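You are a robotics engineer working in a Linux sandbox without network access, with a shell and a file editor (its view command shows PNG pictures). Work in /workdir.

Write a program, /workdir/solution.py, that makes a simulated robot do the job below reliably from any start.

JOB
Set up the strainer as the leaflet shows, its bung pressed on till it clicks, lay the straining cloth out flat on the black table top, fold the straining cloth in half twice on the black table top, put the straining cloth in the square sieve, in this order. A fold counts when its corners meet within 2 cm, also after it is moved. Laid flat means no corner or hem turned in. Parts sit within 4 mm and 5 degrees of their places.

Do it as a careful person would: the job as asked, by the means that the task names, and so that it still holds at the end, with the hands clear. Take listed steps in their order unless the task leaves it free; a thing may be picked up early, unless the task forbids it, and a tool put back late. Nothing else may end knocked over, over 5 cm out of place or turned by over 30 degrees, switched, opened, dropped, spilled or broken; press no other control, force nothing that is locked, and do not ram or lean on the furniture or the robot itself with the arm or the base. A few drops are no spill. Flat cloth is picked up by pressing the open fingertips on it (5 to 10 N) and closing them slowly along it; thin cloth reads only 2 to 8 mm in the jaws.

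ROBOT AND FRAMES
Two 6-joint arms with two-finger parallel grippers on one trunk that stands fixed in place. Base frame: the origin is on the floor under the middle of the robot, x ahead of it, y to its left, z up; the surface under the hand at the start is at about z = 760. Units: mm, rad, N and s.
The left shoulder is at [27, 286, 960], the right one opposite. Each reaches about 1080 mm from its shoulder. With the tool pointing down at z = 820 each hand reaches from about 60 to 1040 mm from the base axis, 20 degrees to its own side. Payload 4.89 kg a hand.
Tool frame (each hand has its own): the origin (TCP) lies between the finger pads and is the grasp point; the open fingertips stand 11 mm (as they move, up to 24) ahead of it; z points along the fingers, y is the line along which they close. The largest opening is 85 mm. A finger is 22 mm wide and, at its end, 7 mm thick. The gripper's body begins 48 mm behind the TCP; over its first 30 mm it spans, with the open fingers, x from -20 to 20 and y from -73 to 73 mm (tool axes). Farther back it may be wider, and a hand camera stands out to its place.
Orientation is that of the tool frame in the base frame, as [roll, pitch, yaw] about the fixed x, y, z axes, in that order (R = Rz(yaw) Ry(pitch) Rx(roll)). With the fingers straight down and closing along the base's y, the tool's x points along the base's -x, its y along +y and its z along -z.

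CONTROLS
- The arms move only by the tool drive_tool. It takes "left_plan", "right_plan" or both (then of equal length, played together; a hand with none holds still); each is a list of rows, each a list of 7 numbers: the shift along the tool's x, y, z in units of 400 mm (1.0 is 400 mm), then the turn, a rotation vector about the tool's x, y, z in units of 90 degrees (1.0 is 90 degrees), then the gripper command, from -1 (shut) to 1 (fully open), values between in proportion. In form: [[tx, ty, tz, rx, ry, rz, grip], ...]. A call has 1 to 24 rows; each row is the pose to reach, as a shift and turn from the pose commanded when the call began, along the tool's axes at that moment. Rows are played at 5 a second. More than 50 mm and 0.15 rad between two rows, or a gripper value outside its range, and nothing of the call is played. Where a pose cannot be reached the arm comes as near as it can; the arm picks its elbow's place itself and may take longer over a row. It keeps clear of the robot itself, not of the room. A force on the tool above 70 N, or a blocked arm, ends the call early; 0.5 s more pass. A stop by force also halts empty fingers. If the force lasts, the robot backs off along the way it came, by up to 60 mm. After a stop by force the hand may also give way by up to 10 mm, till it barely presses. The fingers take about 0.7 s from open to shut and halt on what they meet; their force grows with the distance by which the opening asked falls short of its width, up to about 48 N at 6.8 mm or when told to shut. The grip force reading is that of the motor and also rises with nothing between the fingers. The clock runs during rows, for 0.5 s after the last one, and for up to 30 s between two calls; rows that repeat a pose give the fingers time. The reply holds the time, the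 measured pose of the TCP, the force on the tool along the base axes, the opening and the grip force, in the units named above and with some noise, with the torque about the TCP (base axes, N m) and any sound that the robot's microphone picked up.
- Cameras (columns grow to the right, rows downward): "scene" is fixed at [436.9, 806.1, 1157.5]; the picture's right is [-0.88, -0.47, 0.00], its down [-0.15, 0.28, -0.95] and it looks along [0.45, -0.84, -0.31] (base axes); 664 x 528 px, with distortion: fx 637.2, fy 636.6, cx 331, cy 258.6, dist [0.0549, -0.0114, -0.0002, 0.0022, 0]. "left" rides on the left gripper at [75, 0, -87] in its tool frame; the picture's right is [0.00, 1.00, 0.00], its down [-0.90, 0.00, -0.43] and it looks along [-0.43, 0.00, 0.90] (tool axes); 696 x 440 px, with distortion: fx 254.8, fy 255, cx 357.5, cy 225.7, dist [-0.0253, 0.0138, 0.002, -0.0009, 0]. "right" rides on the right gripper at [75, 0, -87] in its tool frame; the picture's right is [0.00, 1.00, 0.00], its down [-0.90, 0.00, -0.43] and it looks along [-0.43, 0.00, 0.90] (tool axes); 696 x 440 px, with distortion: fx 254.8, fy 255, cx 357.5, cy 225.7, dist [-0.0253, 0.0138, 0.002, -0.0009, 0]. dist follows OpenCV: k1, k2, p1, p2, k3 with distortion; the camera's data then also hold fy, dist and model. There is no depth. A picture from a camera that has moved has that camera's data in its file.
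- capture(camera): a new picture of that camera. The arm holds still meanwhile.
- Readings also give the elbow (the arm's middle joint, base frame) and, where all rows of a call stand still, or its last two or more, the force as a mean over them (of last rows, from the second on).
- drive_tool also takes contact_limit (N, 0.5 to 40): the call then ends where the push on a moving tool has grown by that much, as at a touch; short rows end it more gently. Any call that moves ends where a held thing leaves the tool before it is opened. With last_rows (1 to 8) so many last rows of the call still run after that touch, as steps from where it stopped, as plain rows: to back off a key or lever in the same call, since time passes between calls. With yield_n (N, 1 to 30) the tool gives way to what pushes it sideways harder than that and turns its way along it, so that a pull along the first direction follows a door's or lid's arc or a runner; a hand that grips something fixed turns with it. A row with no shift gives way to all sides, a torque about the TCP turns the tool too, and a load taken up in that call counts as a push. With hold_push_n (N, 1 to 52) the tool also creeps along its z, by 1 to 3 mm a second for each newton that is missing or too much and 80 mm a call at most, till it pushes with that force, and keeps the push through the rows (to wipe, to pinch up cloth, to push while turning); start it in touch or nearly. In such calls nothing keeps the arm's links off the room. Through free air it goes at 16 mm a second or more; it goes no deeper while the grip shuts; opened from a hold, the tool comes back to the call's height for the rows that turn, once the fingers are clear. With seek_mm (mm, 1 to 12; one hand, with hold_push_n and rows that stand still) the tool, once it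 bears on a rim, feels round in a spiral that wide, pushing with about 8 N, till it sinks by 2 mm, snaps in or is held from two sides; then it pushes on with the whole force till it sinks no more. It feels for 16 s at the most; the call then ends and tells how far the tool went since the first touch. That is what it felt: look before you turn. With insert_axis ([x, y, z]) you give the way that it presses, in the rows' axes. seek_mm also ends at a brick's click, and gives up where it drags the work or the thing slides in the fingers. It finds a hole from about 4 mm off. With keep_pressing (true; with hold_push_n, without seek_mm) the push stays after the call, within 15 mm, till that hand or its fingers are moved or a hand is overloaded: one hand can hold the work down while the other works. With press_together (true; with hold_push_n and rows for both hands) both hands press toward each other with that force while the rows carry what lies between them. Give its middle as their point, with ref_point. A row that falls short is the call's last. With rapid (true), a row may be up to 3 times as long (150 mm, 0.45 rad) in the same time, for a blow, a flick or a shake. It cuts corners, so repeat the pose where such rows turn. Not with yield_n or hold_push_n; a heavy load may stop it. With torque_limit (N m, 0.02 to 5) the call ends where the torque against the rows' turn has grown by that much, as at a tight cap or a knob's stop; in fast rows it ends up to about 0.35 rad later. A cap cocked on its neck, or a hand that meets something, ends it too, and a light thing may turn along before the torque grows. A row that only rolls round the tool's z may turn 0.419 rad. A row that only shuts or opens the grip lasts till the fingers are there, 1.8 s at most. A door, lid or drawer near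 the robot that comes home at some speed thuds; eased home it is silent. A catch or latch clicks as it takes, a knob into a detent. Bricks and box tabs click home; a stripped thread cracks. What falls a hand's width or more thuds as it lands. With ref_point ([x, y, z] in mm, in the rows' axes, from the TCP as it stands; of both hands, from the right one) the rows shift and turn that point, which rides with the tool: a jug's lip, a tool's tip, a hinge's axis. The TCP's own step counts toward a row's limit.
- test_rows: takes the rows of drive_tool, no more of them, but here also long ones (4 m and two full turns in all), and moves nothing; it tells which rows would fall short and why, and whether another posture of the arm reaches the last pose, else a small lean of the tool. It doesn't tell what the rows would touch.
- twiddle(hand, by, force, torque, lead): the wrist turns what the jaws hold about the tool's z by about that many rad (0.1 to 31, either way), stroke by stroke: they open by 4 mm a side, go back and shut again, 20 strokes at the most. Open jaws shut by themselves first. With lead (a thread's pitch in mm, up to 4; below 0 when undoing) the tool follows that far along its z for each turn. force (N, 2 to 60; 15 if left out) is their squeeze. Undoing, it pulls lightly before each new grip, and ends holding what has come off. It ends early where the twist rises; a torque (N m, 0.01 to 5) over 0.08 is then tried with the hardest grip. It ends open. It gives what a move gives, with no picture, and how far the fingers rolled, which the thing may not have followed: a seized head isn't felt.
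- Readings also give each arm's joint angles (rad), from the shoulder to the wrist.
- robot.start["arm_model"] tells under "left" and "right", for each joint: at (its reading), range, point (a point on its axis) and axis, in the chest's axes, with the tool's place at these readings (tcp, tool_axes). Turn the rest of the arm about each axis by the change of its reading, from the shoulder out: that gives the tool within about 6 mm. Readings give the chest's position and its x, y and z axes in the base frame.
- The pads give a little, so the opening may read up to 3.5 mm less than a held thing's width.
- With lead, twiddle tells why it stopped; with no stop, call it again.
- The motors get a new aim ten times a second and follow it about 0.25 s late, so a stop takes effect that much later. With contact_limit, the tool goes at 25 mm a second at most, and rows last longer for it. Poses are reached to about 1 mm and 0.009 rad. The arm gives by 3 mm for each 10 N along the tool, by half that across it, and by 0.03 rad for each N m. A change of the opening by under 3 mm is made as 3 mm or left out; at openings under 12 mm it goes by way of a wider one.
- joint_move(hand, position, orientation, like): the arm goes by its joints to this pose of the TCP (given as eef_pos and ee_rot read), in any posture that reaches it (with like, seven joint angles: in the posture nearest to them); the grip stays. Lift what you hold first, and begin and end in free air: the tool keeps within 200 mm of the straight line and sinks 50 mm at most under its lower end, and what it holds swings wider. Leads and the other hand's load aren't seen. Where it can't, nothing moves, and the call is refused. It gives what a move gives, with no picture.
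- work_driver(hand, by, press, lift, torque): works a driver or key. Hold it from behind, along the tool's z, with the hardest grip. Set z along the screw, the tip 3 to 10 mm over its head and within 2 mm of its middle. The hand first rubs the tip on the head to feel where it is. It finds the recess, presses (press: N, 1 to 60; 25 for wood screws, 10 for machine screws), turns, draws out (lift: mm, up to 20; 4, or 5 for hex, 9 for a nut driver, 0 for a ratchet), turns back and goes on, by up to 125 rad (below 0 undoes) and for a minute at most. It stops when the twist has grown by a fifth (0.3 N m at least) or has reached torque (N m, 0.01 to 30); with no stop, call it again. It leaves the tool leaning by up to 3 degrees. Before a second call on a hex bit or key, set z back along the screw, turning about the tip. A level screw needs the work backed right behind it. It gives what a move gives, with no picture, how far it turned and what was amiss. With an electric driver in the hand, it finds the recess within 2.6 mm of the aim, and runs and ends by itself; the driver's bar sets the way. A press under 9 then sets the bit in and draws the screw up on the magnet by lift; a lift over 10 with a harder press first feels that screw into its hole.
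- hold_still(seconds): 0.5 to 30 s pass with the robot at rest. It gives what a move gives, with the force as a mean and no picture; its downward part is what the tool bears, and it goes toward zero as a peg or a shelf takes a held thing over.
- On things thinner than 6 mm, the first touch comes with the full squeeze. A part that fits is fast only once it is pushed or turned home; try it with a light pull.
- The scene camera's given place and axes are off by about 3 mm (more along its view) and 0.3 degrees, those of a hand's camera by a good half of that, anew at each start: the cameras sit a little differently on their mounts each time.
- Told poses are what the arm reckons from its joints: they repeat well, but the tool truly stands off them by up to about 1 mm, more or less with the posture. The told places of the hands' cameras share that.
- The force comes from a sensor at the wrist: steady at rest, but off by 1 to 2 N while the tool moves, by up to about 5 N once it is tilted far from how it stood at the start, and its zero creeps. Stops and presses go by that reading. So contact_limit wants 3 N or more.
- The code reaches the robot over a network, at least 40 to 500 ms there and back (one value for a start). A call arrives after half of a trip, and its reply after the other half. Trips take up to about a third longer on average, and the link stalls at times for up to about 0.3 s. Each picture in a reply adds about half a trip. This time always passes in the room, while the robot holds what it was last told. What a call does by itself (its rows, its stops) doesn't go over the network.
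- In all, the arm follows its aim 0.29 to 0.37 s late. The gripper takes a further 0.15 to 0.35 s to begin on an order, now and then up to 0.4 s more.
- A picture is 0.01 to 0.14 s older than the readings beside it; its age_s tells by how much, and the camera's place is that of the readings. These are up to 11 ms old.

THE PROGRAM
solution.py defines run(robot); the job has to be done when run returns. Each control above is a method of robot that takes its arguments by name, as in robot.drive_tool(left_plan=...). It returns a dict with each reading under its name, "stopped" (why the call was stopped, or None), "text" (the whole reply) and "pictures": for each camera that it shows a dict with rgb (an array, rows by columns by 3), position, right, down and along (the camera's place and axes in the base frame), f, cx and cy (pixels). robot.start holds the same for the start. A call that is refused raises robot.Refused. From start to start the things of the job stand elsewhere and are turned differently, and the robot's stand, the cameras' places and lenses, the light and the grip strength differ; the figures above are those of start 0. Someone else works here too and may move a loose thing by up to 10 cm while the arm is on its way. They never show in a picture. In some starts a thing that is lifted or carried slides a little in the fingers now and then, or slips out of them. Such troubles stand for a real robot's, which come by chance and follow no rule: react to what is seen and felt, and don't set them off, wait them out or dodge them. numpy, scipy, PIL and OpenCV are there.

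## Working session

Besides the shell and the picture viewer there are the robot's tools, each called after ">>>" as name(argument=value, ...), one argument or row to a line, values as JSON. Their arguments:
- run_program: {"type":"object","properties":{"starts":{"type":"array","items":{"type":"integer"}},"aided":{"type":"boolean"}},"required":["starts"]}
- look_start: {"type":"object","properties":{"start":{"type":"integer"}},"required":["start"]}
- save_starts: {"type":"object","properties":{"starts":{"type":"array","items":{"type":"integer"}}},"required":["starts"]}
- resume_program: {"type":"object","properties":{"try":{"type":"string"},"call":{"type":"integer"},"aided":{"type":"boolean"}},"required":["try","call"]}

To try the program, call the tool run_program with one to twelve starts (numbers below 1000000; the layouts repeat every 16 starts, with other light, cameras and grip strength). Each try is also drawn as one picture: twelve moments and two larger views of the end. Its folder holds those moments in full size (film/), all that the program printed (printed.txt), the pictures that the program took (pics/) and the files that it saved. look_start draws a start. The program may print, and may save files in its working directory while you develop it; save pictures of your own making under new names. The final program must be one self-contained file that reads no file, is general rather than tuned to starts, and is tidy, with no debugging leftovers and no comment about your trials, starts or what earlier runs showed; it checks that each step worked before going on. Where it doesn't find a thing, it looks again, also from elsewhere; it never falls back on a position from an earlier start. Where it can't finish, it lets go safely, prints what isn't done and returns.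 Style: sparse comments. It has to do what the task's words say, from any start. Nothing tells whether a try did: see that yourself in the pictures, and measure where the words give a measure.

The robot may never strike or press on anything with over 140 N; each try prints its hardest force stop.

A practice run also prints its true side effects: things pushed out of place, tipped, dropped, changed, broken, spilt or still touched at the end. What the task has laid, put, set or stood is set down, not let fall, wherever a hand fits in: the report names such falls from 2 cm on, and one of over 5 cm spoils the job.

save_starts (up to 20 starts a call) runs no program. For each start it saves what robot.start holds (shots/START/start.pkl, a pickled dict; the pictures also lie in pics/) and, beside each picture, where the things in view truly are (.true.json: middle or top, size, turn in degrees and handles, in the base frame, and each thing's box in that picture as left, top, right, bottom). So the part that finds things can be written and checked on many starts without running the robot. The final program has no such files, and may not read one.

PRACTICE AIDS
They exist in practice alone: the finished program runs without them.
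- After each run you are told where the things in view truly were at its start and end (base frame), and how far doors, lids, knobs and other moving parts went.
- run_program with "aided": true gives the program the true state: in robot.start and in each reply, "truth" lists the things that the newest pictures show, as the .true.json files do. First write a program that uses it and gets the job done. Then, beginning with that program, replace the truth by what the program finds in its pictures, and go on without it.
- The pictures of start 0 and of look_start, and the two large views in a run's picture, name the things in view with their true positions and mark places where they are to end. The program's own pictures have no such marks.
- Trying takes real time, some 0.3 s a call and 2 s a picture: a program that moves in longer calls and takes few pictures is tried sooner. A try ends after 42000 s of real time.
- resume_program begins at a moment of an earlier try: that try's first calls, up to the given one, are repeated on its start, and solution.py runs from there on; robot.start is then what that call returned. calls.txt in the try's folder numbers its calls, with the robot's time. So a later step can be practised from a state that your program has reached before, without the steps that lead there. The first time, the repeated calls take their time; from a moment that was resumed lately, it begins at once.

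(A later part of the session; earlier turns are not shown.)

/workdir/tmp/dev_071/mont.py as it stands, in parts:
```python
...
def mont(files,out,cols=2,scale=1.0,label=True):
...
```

```bash
cd /workdir && cat dev/d_table.py; sed -n 1,55p dev/b_view.py; dev/py <<'E'
ims=[]
for d,ns in (('115_start40',(1,2,17,18)),('115_start48',(69,106)),('115_start39',(124,125,86))):
    r=Run(d)
    for n in ns:
        v=r[n];im=cv2.resize(bgr(v),(464,293));cv2.putText(im,f"{d[9:]} p{n} {v.meta.get('tag')} {v.meta['cam']}",(3,14),0,.5,(0,255,255),1);ims.append(im)
mont(ims,'/workdir/tmp/a.png',3,1)
E
```

```text
# ---------------------------------------------------------------- the table

class Table:
    """What stands where on the table, as a map of heights."""

    def __init__(self):
        self.grid = Grid((150, -800), (1250, 850), 3.0)
        self.top = np.zeros(self.grid.shape, bool)
        self.edge, self.things = 0.0, {}
        self.leaflet = np.zeros(self.grid.shape)

    def mark(self, name, corners, height):
        self.things[name] = self.grid.polygon(corners), height

    def heights(self, without=(), margin=0.0):
        out = self.leaflet.copy()
        for name, (mask, height) in self.things.items():
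            if name not in without:
                out = np.maximum(out, mask * height)
        if margin:
            out = cv2.dilate(out, disc(np.ceil(margin / self.grid.step)))
        return TABLE + out

    def bare(self, without=()):
        return self.top & (self.heights(without) <= TABLE)

    def room(self, without=()):
        """The distance from each cell to the nearest thing or edge."""
        return ndimage.distance_transform_edt(np.pad(self.bare(without), 1))[1:-1, 1:-1] * self.grid.step

    def zone(self, view, without=()):
        """The pixels in which only the table top, the cloth or the things named can show."""
        rows, cols = np.indices(view.grey.shape)
        px = np.dstack([cols, rows])[::2, ::2].astype(float)
        heights = self.heights(("cloth", *without), 6.0)
        ok = self.grid.value(morph(self.top, cv2.MORPH_ERODE, 1), view.on_plane(px, TABLE))
        for z in TABLE + np.array([0.5, 20, 40, 60, 84]):
            ok &= self.grid.value(heights, view.on_plane(px, z), 0) < z
        return cv2.resize(ok.astype(np.uint8), view.grey.shape[::-1], interpolation=cv2.INTER_NEAREST) > 0

    def find_top(self, views):
        """The top ends toward the robot where the floor begins to show."""
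        grid = self.grid
        floor = []
        for v in views:
            c = cv2.GaussianBlur(v.colour, (0, 0), 1.0)
            floor.append(((c[..., 0] - c[..., 2]) / (c.mean(2) + 10) > 0.17) & (v.tint(0) < 0.25))
        shows = np.zeros(grid.shape, bool)
        for v, mask in zip(views, floor):
            shows |= common_mask([v], [mask], grid, TABLE)
        shows = morph(shows, cv2.MORPH_OPEN, 2)
        x, y = grid.xy[:, 0, 0], grid.xy[0, :, 1]
        middle = np.abs(y - 50) < 400
        rows = np.flatnonzero((shows[:, middle].mean(1) > 0.3) & (x < 560))
        if not len(rows):
            return False
        band = np.abs(x - x[rows[-1]]) < 40
        ends = [(y[j], x[np.flatnonzero(shows[:, j] & band)[-1]]) for j in np.flatnonzero(middle)
                if (shows[:, j] & band).any()]
        ends = np.array(ends)
        line = least_squares(lambda k: k[0] + k[1] * ends[:, 0] - ends[:, 1], [x[rows[-1]], 0], loss="cauchy", f_scale=3).x
        self.top = grid.xy[..., 0] > line[0] + line[1] * grid.xy[..., 1] + 4
        self.top &= grid.xy[..., 0] < line[0] + TABLE_DEPTH
        self.edge = line[0]
        return True

    def trim_top(self):
        """Sideways, only the stretch that things stand on is known to be table."""
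        y = self.grid.xy[..., 1]
        taken = y[self.things["board"][0] | self.things["pan"][0]]
        self.top &= (y > taken.min()) & (y < taken.max() + 15)

    def find_board(self, views):
        grid = self.grid
        masks = [np.maximum(v.tint(2), v.tint(1)) > 0.1 for v in views]
        plane = grid.plane(TABLE + BOARD_HEIGHT)
        votes = sum((v.sample(v.tint(2), plane) > 0.12) * v.sees(plane) * 1.0 for v in views)
        blue = (votes > 0) & common_mask(views, [morph(m, cv2.MORPH_CLOSE, 8) for m in masks], grid, plane[0, 0, 2], 1)
        blue = morph(morph(blue & (grid.xy[..., 0] > grid.xy[self.top][:, 0].min()), cv2.MORPH_OPEN, 2), cv2.MORPH_CLOSE, 6)
        found = blobs(blue, 25000 / grid.step ** 2)
        if not found:
            return False
        self.mark("board", cv2.boxPoints(cv2.minAreaRect(grid.xy[found[0]].astype(np.float32))), RAIL_HEIGHT)
        return True

    def find_leaflet(self, views):
        """The leaflet's foot is the long straight step from the dark table to white paper."""
        grid = self.grid
        plane = grid.plane(TABLE + 2)
        total, count = np.zeros(grid.shape, np.float32), np.zeros(grid.shape, np.float32)
        for v in views:
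            level = np.log(v.sample(whiteness(v), plane) + 20)
            seen = morph(v.sees(plane), cv2.MORPH_ERODE, 3)
            total += np.clip(np.roll(level, -2, 0) - np.roll(level, 2, 0), 0, 0.7) * seen
            count += seen
        step = total / np.maximum(count, 1) * (grid.xy[..., 0] < grid.xy[self.top][:, 0].max() - 60)
        step *= grid.xy[..., 0] > 560
        best = (0.3, None, 0.0)
        for yaw in np.radians(np.arange(-20, 21, 1.0)):
            kernel = np.zeros((151, 151), np.float32)
            ends = 75 + np.outer([-1, 1], toward(yaw + np.pi / 2)[:2]) * 210 / grid.step
            cv2.line(kernel, *(tuple(int(round(16 * c)) for c in e[::-1]) for e in ends), 1.0, 1, shift=4)
            score = cv2.filter2D(step.astype(np.float32), -1, kernel / kernel.sum()) * (np.abs(grid.xy[..., 1] - 70) < 280)
            cell = np.unravel_index(np.argmax(score), grid.shape)
            if score[cell] > best[0]:
                best = score[cell], grid.place(cell), yaw
        if best[1] is None:
            return False
        behind, aside = np.moveaxis((grid.xy - best[1]) @ turn(UP * best[2])[:2, :2], -1, 0)
        self.leaflet = np.clip(behind * 2.0 + 12, 0, 270) * ((behind > -4) & (np.abs(aside) < 222))
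        return True

    def cloth_in(self, views):
        """The cloth's footprint on the map, or None."""
        masks = [cloth_mask(v, self.zone(v)) for v in views]
        found = blobs(morph(common_mask(views, masks, self.grid, TABLE + 4, 1), cv2.MORPH_OPEN, 1), 8000 / self.grid.step ** 2)
        return found[0] if found else None


# ---------------------------------------------------------------- pictures

class View:
    """A picture, its camera, and the pixels that the gripper doesn't hide."""

    def __init__(self, pic, opening=None, mount=None):
        self.rgb = np.ascontiguousarray(pic["rgb"])
        u, _, vt = np.linalg.svd(np.array([pic["right"], pic["down"], pic["along"]], float))
        self.told = np.array(pic["position"], float), u @ vt
        self.K = np.array([[pic["f"], 0, pic["cx"]], [0, pic.get("fy", pic["f"]), pic["cy"]], [0, 0, 1.0]])
        self.dist = np.array(pic.get("dist", np.zeros(5)), float)
        self.remount(np.zeros(6) if mount is None else mount)
        self.clear = np.full(self.rgb.shape[:2], 255, np.uint8)
        self.clear[:3] = self.clear[-3:] = self.clear[:, :3] = self.clear[:, -3:] = 0
        if opening is not None:
            self.tool = self.told[1].T @ CAMERA_AXES
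            self.tcp = self.told[0] - self.tool @ CAMERA_AT
            self.hide_gripper(opening)
        self.colour = self.balanced()
        self.grey = self.colour.mean(2)

    def remount(self, mount):
        """Applies the camera's mounting error: a shift and a turn in its own axes."""
        pos, axes = self.told
        self.pos, self.axes = pos + mount[:3] @ axes, turn(mount[3:]) @ axes

    def hide(self, points, margin=9):
        hull = cv2.convexHull(np.clip(self.project(points), -2000, 2000).astype(np.int32))
        cv2.fillConvexPoly(self.clear, hull, 0)
        cv2.polylines(self.clear, [hull], True, 0, 2 * margin)

    def hide_gripper(self, opening):
        w, tip = opening / 2, tip_length(opening)
        for s in (-1, 1):
            pad = box_corners((-11, 11), (s * w, s * (w + 8)), (tip, tip - 38))
            back = box_corners((-13, 13), (s * (w + 2), s * (w + 18)), (tip - 22, tip - 48))
            joint = box_corners((-18, 18), (s * (w + 2), s * (w + 34)), (tip - 44, tip - 52))
            root = box_corners((-18, 18), (s * 10, s * 68), (-78,))
            for part in (pad, back, np.vstack([joint, root])):
                self.hide(self.tcp + part @ self.tool.T)
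        self.hide(self.tcp + box_corners((-30, 25), (-30, 30), (-66, -90)) @ self.tool.T)
        if opening < 30:
            self.hide(self.tcp + box_corners((-18, 18), (-20, 20), (-26, -60)) @ self.tool.T)

    def balanced(self):
        """The picture with the table's grey made neutral."""
        img = self.rgb.astype(np.float32)
        px = cv2.blur(img, (5, 5))[::4, ::4][self.clear[::4, ::4] > 0] + 1
        ratio = np.log(px / px.mean(1, keepdims=True))
        level = px.mean(1)
        plain = (np.ptp(ratio, axis=1) < 0.45) & (level > 25) & (level < np.percentile(level, 70))
        cast = np.median(ratio[plain], axis=0) if plain.sum() > 50 else np.zeros(3)
        return img * np.exp(-cast).astype(np.float32)
```

View /workdir/tmp/a.png

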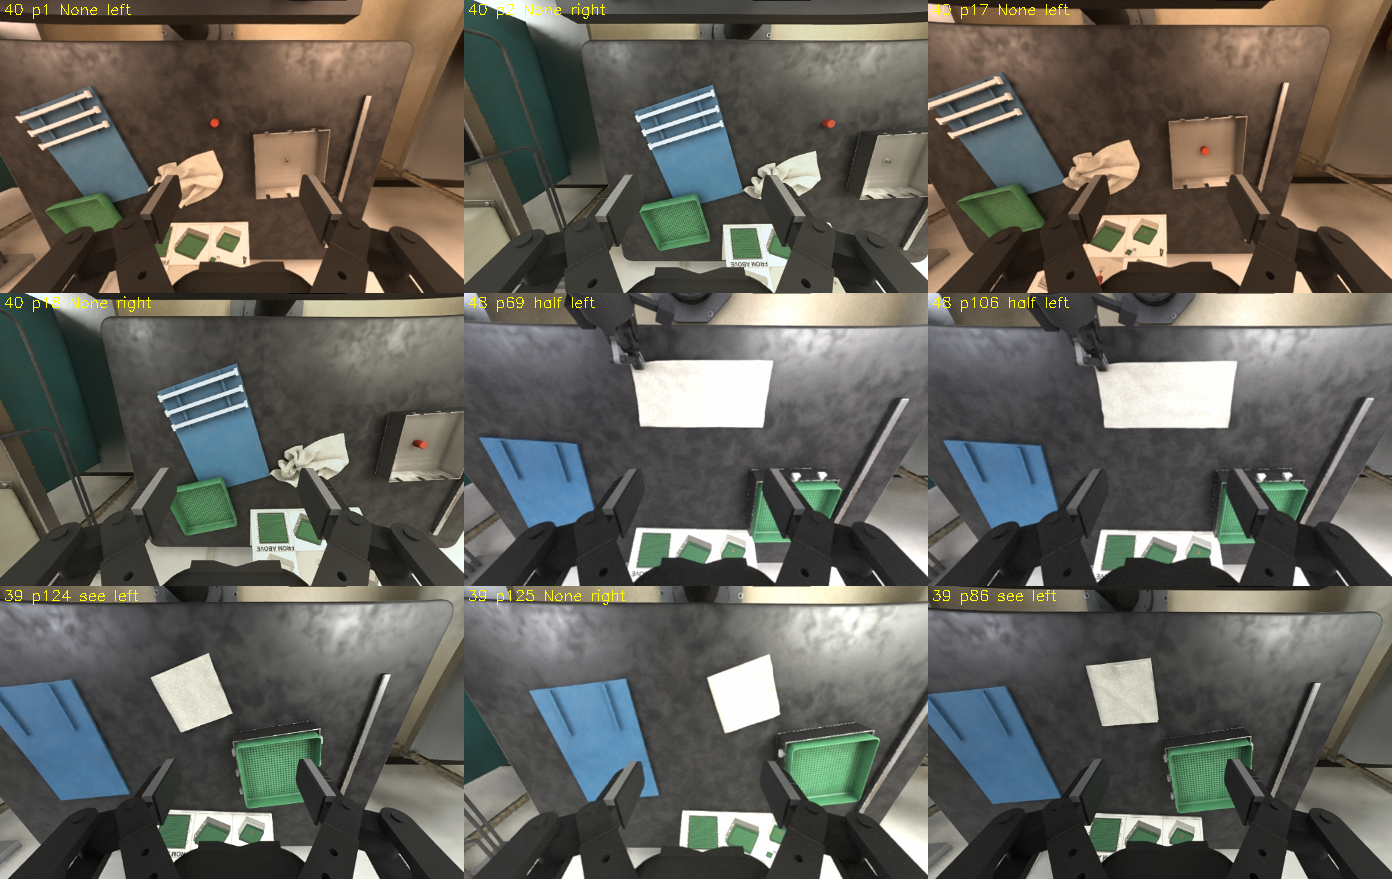

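```bash
cd /workdir; ls; wc -l dev/*.py
```

```text
__pycache__
dev
pics
runs
shots
solution.py
start0
tmp
   103 dev/a_head.py
   193 dev/b_view.py
    81 dev/base0.py
   283 dev/c_parts.py
    36 dev/cam0.py
    32 dev/chain.py
   119 dev/d_table.py
   253 dev/e_arms.py
   154 dev/exp1.py
   744 dev/f_strainer.py
     5 dev/final.py
    21 dev/free.py
   127 dev/g_outline.py
   832 dev/h_cloth.py
    28 dev/hang.py
     4 dev/m1.py
    16 dev/m10.py
    39 dev/m11.py
    16 dev/m12.py
    36 dev/m13.py
     8 dev/m14.py
    29 dev/m15.py
    24 dev/m16.py
    27 dev/m17.py
    14 dev/m18.py
    34 dev/m19.py
    13 dev/m2.py
    11 dev/m20.py
    24 dev/m3.py
    45 dev/m4.py
    39 dev/m5.py
    18 dev/m6.py
    22 dev/m7.py
     2 dev/m8.py
     8 dev/m9.py
    15 dev/mont.py
    53 dev/old_exp0.py
    26 dev/st.py
    12 dev/stdata.py
   166 dev/t.py
     3 dev/v1.py
     1 dev/v2.py
     1 dev/v3.py
   133 dev/x.py
    15 dev/y_run.py
   101 dev/z_dev.py
  3966 total
```

```bash
cd /workdir; cat dev/a_head.py dev/b_view.py dev/y_run.py; cat dev/mk.sh
```

```text
"""Sets up the strainer, then spreads the straining cloth, folds it twice and puts it in the sieve."""
import itertools
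from contextlib import suppress
from dataclasses import dataclass

import cv2
import numpy as np
from scipy import ndimage
from scipy.optimize import least_squares
from scipy.spatial.transform import Rotation

TABLE, TABLE_DEPTH = 760.0, 800.0
HANDS = ("left", "right")
OTHER = {"left": "right", "right": "left"}
UP = np.array([0.0, 0.0, 1.0])
ARM_GAP, BODY_CLEAR = 30.0, 272.0
CAMERA_AT = np.array([75.0, 0.0, -87.0])
CAMERA_AXES = np.array([[0.0, 1.0, 0.0], [-0.9026, 0.0, -0.4305], [-0.4305, 0.0, 0.9026]])

PAN_SIDE, PAN_HEIGHT = 221.0, 60.0
NOTCHES, NOTCH_WIDTH, NOTCH_FLOOR = (-70.0, 0.0, 70.0), 13.4, 38.0
NIPPLE_TOP = 19.0
BAR_LENGTH, BAR_WIDTH, BAR_HEIGHT, HEAD_LENGTH, HEAD_WIDTH = 241.0, 11.0, 10.5, 8.0, 20.0
SIEVE_SIDE, SIEVE_HEIGHT, SIEVE_WALL, SIEVE_BITE = 208.0, 36.0, 4.0, 20.0
CLOTH_SIDE, CLOTH_HEAP, CLOTH_ROUNDS = 312.0, 75.0, 60
PLEAT, TWO_LAYERS, FOUR_LAYERS = 1.05, 1.4, 2.7
GRIP_IN, HEM_OUT = 22.0, 143.0
RAISED = np.array([20.0, 8.0, 57.0])
STRAINER = ("sieve", "pan", "walls", "heads")
BUNG_SIZE, BUNG_SEAT = 24.0, 18.5
BOARD_HEIGHT, RAIL_HEIGHT = 8.0, 16.0
BAR_ON_RAILS = TABLE + RAIL_HEIGHT + BAR_HEIGHT / 2


class GiveUp(Exception):
    """The job can't go on."""


class Mishap(Exception):
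    """A step went wrong; it may be tried again after a new look."""


class PanMoved(Mishap):
    pass


class Slipped(Mishap):
    pass


# ---------------------------------------------------------------- geometry

def wrap(a, period=2 * np.pi):
    return (a + period / 2) % period - period / 2


def unit(v):
    return np.asarray(v, float) / max(np.linalg.norm(v), 1e-9)


def norm(v):
    return float(np.linalg.norm(v))


def bearing(v):
    return float(np.arctan2(v[1], v[0]))


def toward(a):
    return np.array([np.cos(a), np.sin(a), 0.0])


def at(xy, z):
    return np.array([xy[0], xy[1], z], float)


def turn(rotvec):
    return Rotation.from_rotvec(rotvec).as_matrix()


def down(heading=0.0, lean=0.0, roll=0.0):
    """Fingers down with the camera behind them as seen along the heading.

    lean points the fingers along the heading, roll points them to its left."""
    return turn(UP * heading) @ turn([roll, 0, 0]) @ turn([0, -lean, 0]) @ np.diag([-1.0, 1.0, -1.0])


def heading_of(R):
    return bearing(R[:, 1]) - np.pi / 2


def tip_length(opening):
    return float(np.interp(opening, [0, 20, 40, 60, 85], [24.2, 24.2, 22.7, 19.0, 11.0]))


def square(centre, yaw, side, other=None):
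    half = np.array([[1, 1], [-1, 1], [-1, -1], [1, -1]]) * [side / 2, (other or side) / 2]
    return np.asarray(centre, float)[:2] + half @ turn(UP * yaw)[:2, :2].T


def box_corners(x, y, z):
    return np.array([[a, b, c] for a in x for b in y for c in z], float)


# ---------------------------------------------------------------- pictures

class View:
    """A picture, its camera, and the pixels that the gripper doesn't hide."""

    def __init__(self, pic, opening=None, mount=None):
        self.rgb = np.ascontiguousarray(pic["rgb"])
        u, _, vt = np.linalg.svd(np.array([pic["right"], pic["down"], pic["along"]], float))
        self.told = np.array(pic["position"], float), u @ vt
        self.K = np.array([[pic["f"], 0, pic["cx"]], [0, pic.get("fy", pic["f"]), pic["cy"]], [0, 0, 1.0]])
        self.dist = np.array(pic.get("dist", np.zeros(5)), float)
        self.remount(np.zeros(6) if mount is None else mount)
        self.clear = np.full(self.rgb.shape[:2], 255, np.uint8)
        self.clear[:3] = self.clear[-3:] = self.clear[:, :3] = self.clear[:, -3:] = 0
        if opening is not None:
            self.tool = self.told[1].T @ CAMERA_AXES
            self.tcp = self.told[0] - self.tool @ CAMERA_AT
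            self.hide_gripper(opening)
        self.colour = self.balanced()
        self.grey = self.colour.mean(2)

    def remount(self, mount):
        """Applies the camera's mounting error: a shift and a turn in its own axes."""
        pos, axes = self.told
        self.pos, self.axes = pos + mount[:3] @ axes, turn(mount[3:]) @ axes

    def hide(self, points, margin=9):
        hull = cv2.convexHull(np.clip(self.project(points), -2000, 2000).astype(np.int32))
        cv2.fillConvexPoly(self.clear, hull, 0)
        cv2.polylines(self.clear, [hull], True, 0, 2 * margin)

    def hide_gripper(self, opening):
        w, tip = opening / 2, tip_length(opening)
        for s in (-1, 1):
            pad = box_corners((-11, 11), (s * w, s * (w + 8)), (tip, tip - 38))
            back = box_corners((-13, 13), (s * (w + 2), s * (w + 18)), (tip - 22, tip - 48))
            joint = box_corners((-18, 18), (s * (w + 2), s * (w + 34)), (tip - 44, tip - 52))
            root = box_corners((-18, 18), (s * 10, s * 68), (-78,))
            for part in (pad, back, np.vstack([joint, root])):
                self.hide(self.tcp + part @ self.tool.T)
        self.hide(self.tcp + box_corners((-30, 25), (-30, 30), (-66, -90)) @ self.tool.T)
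        if opening < 30:
            self.hide(self.tcp + box_corners((-18, 18), (-20, 20), (-26, -60)) @ self.tool.T)

    def balanced(self):
        """The picture with the table's grey made neutral."""
        img = self.rgb.astype(np.float32)
        px = cv2.blur(img, (5, 5))[::4, ::4][self.clear[::4, ::4] > 0] + 1
        ratio = np.log(px / px.mean(1, keepdims=True))
        level = px.mean(1)
        plain = (np.ptp(ratio, axis=1) < 0.45) & (level > 25) & (level < np.percentile(level, 70))
        cast = np.median(ratio[plain], axis=0) if plain.sum() > 50 else np.zeros(3)
        return img * np.exp(-cast).astype(np.float32)

    def project(self, points):
        c = (np.asarray(points, float) - self.pos) @ self.axes.T
        depth = np.maximum(c[..., 2], 1e-3)
        x, y = np.clip(c[..., 0] / depth, -4, 4), np.clip(c[..., 1] / depth, -4, 4)
        k1, k2, p1, p2, k3 = self.dist
        r2 = np.minimum(x * x + y * y, 3.2)
        gain = 1 + r2 * (k1 + r2 * (k2 + r2 * k3))
        u = x * gain + 2 * p1 * x * y + p2 * (r2 + 2 * x * x)
        v = y * gain + p1 * (r2 + 2 * y * y) + 2 * p2 * x * y
        return np.stack([self.K[0, 0] * u + self.K[0, 2], self.K[1, 1] * v + self.K[1, 2]], -1)

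    def rays(self, px):
        px = np.asarray(px, float)
        flat = cv2.undistortPoints(px.reshape(-1, 1, 2), self.K, self.dist).reshape(-1, 2)
        d = np.c_[flat, np.ones(len(flat))] @ self.axes
        return (d / np.linalg.norm(d, axis=1, keepdims=True)).reshape(*px.shape[:-1], 3)

    def on_plane(self, px, z):
        d = self.rays(px)
        return self.pos + d * ((z - self.pos[2]) / np.minimum(d[..., 2:], -1e-3))

    def pick(self, image, px):
        px = np.asarray(px, np.float32)
        flat = px if px.ndim == 3 else px.reshape(1, -1, 2)
        out = cv2.remap(image, flat[..., 0], flat[..., 1], cv2.INTER_LINEAR)
        return out if px.ndim == 3 else out[0]

    def sample(self, image, points):
        return self.pick(image, self.project(points))

    def sees(self, points):
        return self.sample(self.clear, points) > 250

    def tint(self, channel):
        """How far one colour stands above the other two, as a share of the brightness."""
        img = cv2.GaussianBlur(self.colour, (0, 0), 0.7)
        return (img[..., channel] - np.delete(img, channel, 2).max(2)) / (img.max(2) + 15)


class Grid:
    """A raster over the table: rows run along x, columns along y."""

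    def __init__(self, low, high, step):
        self.low, self.step = np.array(low[:2], float), step
        self.shape = tuple(int(n) for n in np.ceil((np.array(high[:2]) - self.low) / step))
        self.xy = self.low + step * np.stack(np.indices(self.shape), -1)

    def plane(self, z):
        return np.dstack([self.xy, np.full(self.shape, z)])

    def cell(self, xy):
        return (np.asarray(xy, float)[..., :2] - self.low) / self.step

    def place(self, cell):
        return self.low + self.step * np.asarray(cell, float)

    def value(self, image, xy, outside=0):
        cells = np.moveaxis(np.atleast_2d(self.cell(xy)), -1, 0)
        return ndimage.map_coordinates(image, cells, order=0, cval=outside)

    def polygon(self, corners):
        mask = np.zeros(self.shape, np.uint8)
        cv2.fillPoly(mask, [np.round(self.cell(corners)[:, ::-1] * 16).astype(np.int32)], 1, shift=4)
        return mask > 0


def blobs(mask, least):
    """The mask's connected parts of at least so many pixels, the largest first."""
    count, labels, stats, _ = cv2.connectedComponentsWithStats(mask.astype(np.uint8))
    order = sorted(range(1, count), key=lambda i: -stats[i, cv2.CC_STAT_AREA])
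    return [labels == i for i in order if stats[i, cv2.CC_STAT_AREA] >= least]


def disc(radius):
    return cv2.getStructuringElement(cv2.MORPH_ELLIPSE, (2 * int(radius) + 1,) * 2)


def morph(mask, how, radius):
    return cv2.morphologyEx(mask.astype(np.uint8), how, disc(radius)) > 0


def find_edges(view, image, points, outward, reach):
    """For outline points: where the image falls off most steeply going outward, within reach pixels."""
    px = view.project(points)
    normal = view.project(points + outward) - px
    along = view.project(points + np.cross(UP, outward)) - px
    along /= np.linalg.norm(along, axis=1, keepdims=True) + 1e-9
    normal -= along * (normal * along).sum(1, keepdims=True)
    normal /= np.linalg.norm(normal, axis=1, keepdims=True) + 1e-9
    steps = np.arange(-reach - 1, reach + 1.01, 0.25)
    line = px[:, None] + steps[:, None] * normal[:, None]
    profile = sum(view.pick(image, line + k * along[:, None]) for k in (-1.5, -0.5, 0.5, 1.5)) / 4
    fall = -ndimage.gaussian_filter1d(profile, 2.5, axis=1, order=1, mode="nearest") * 4
    best = 4 + np.argmax(fall[:, 4:-4] * (1 - 0.4 * (steps[4:-4] / reach) ** 2), axis=1)
    rows = np.arange(len(px))
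    for _ in range(3):
        best = np.clip(best + np.argmax([fall[rows, best + k] for k in (-1, 0, 1)], axis=0) - 1, 1, len(steps) - 2)
    a, b, c = (fall[rows, best + k] for k in (-1, 0, 1))
    offset = steps[best] + 0.25 * np.clip(0.5 * (a - c) / np.minimum(a - 2 * b + c, -1e-9), -1, 1)
    seen = view.pick(view.clear, line).min(1) > 250
    return px + offset[:, None] * normal, normal, np.where(seen, b, np.nan)


def fit_outline(views, images, outline, start, spread, least, reaches, mount=None):
    """Fits outline(pose, view) -> (points, outward) to the pictures; with mount, the camera's place too.

    Returns the pose, the mount, and the share of the visible outline that lies on an edge."""
    n = len(start)
    # The last unknown is the number of pixels by which blur widens the outline.
    prior = np.r_[start, [] if mount is None else np.zeros(6), 0.0]
    spread = np.r_[spread, [] if mount is None else [2.5, 2.5, 4.0, 0.004, 0.004, 0.004], 0.4]
    x, share = np.r_[start, [] if mount is None else mount, 0.0], 0.0

    def misses(x):
        out = []
        for view, (px, normal, use) in zip(views, found):
            if mount is not None:
                view.remount(x[n:-1])
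            out.append(((view.project(outline(x[:n], view)[0][use]) - px[use]) * normal[use]).sum(1))
        return np.concatenate(out) + x[-1]

    def cost(x):
        r = misses(x) / scale
        return np.r_[0.5 * np.sign(r) * np.sqrt(np.log1p(r * r)), (x - prior) / spread]

    for reach in reaches:
        found, visible = [], 0
        for view, image in zip(views, images):
            px, normal, strength = find_edges(view, image, *outline(x[:n], view), reach)
            found.append((px, normal, np.nan_to_num(strength) > least))
            visible += np.isfinite(strength).sum()
        if sum(use.sum() for _, _, use in found) < 15:
            return x[:n], x[n:-1], 0.0
        scale = max(0.3, reach / 6)
        x = least_squares(cost, x, x_scale=spread, max_nfev=25).x
        share = (np.abs(misses(x)) < 1.0).sum() / visible
    _S["grow"] = x[-1]
    return x[:n], x[n:-1], share


def run(robot):
    job = Job(robot)
    steps = [("press the bung on", job.do_bung), ("seat the bars", job.do_bars), ("seat the sieve", job.do_sieve),
             ("spread the cloth, fold it twice and put it in the sieve", job.do_cloth)]
    try:
        while steps:
            steps[0][1]()
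            del steps[0]
    except GiveUp as trouble:
        print(f"Stopped: {trouble}. Not done: {'; '.join(name for name, _ in steps)}.")
        job.recover()
    else:
        print("The job is done.")
#!/bin/bash
cd /workdir; cat dev/[a-y]_*.py dev/z_dev.py $(for m in "$@"; do echo dev/$m.py; done) > solution.py; python3 -m py_compile solution.py && date
```

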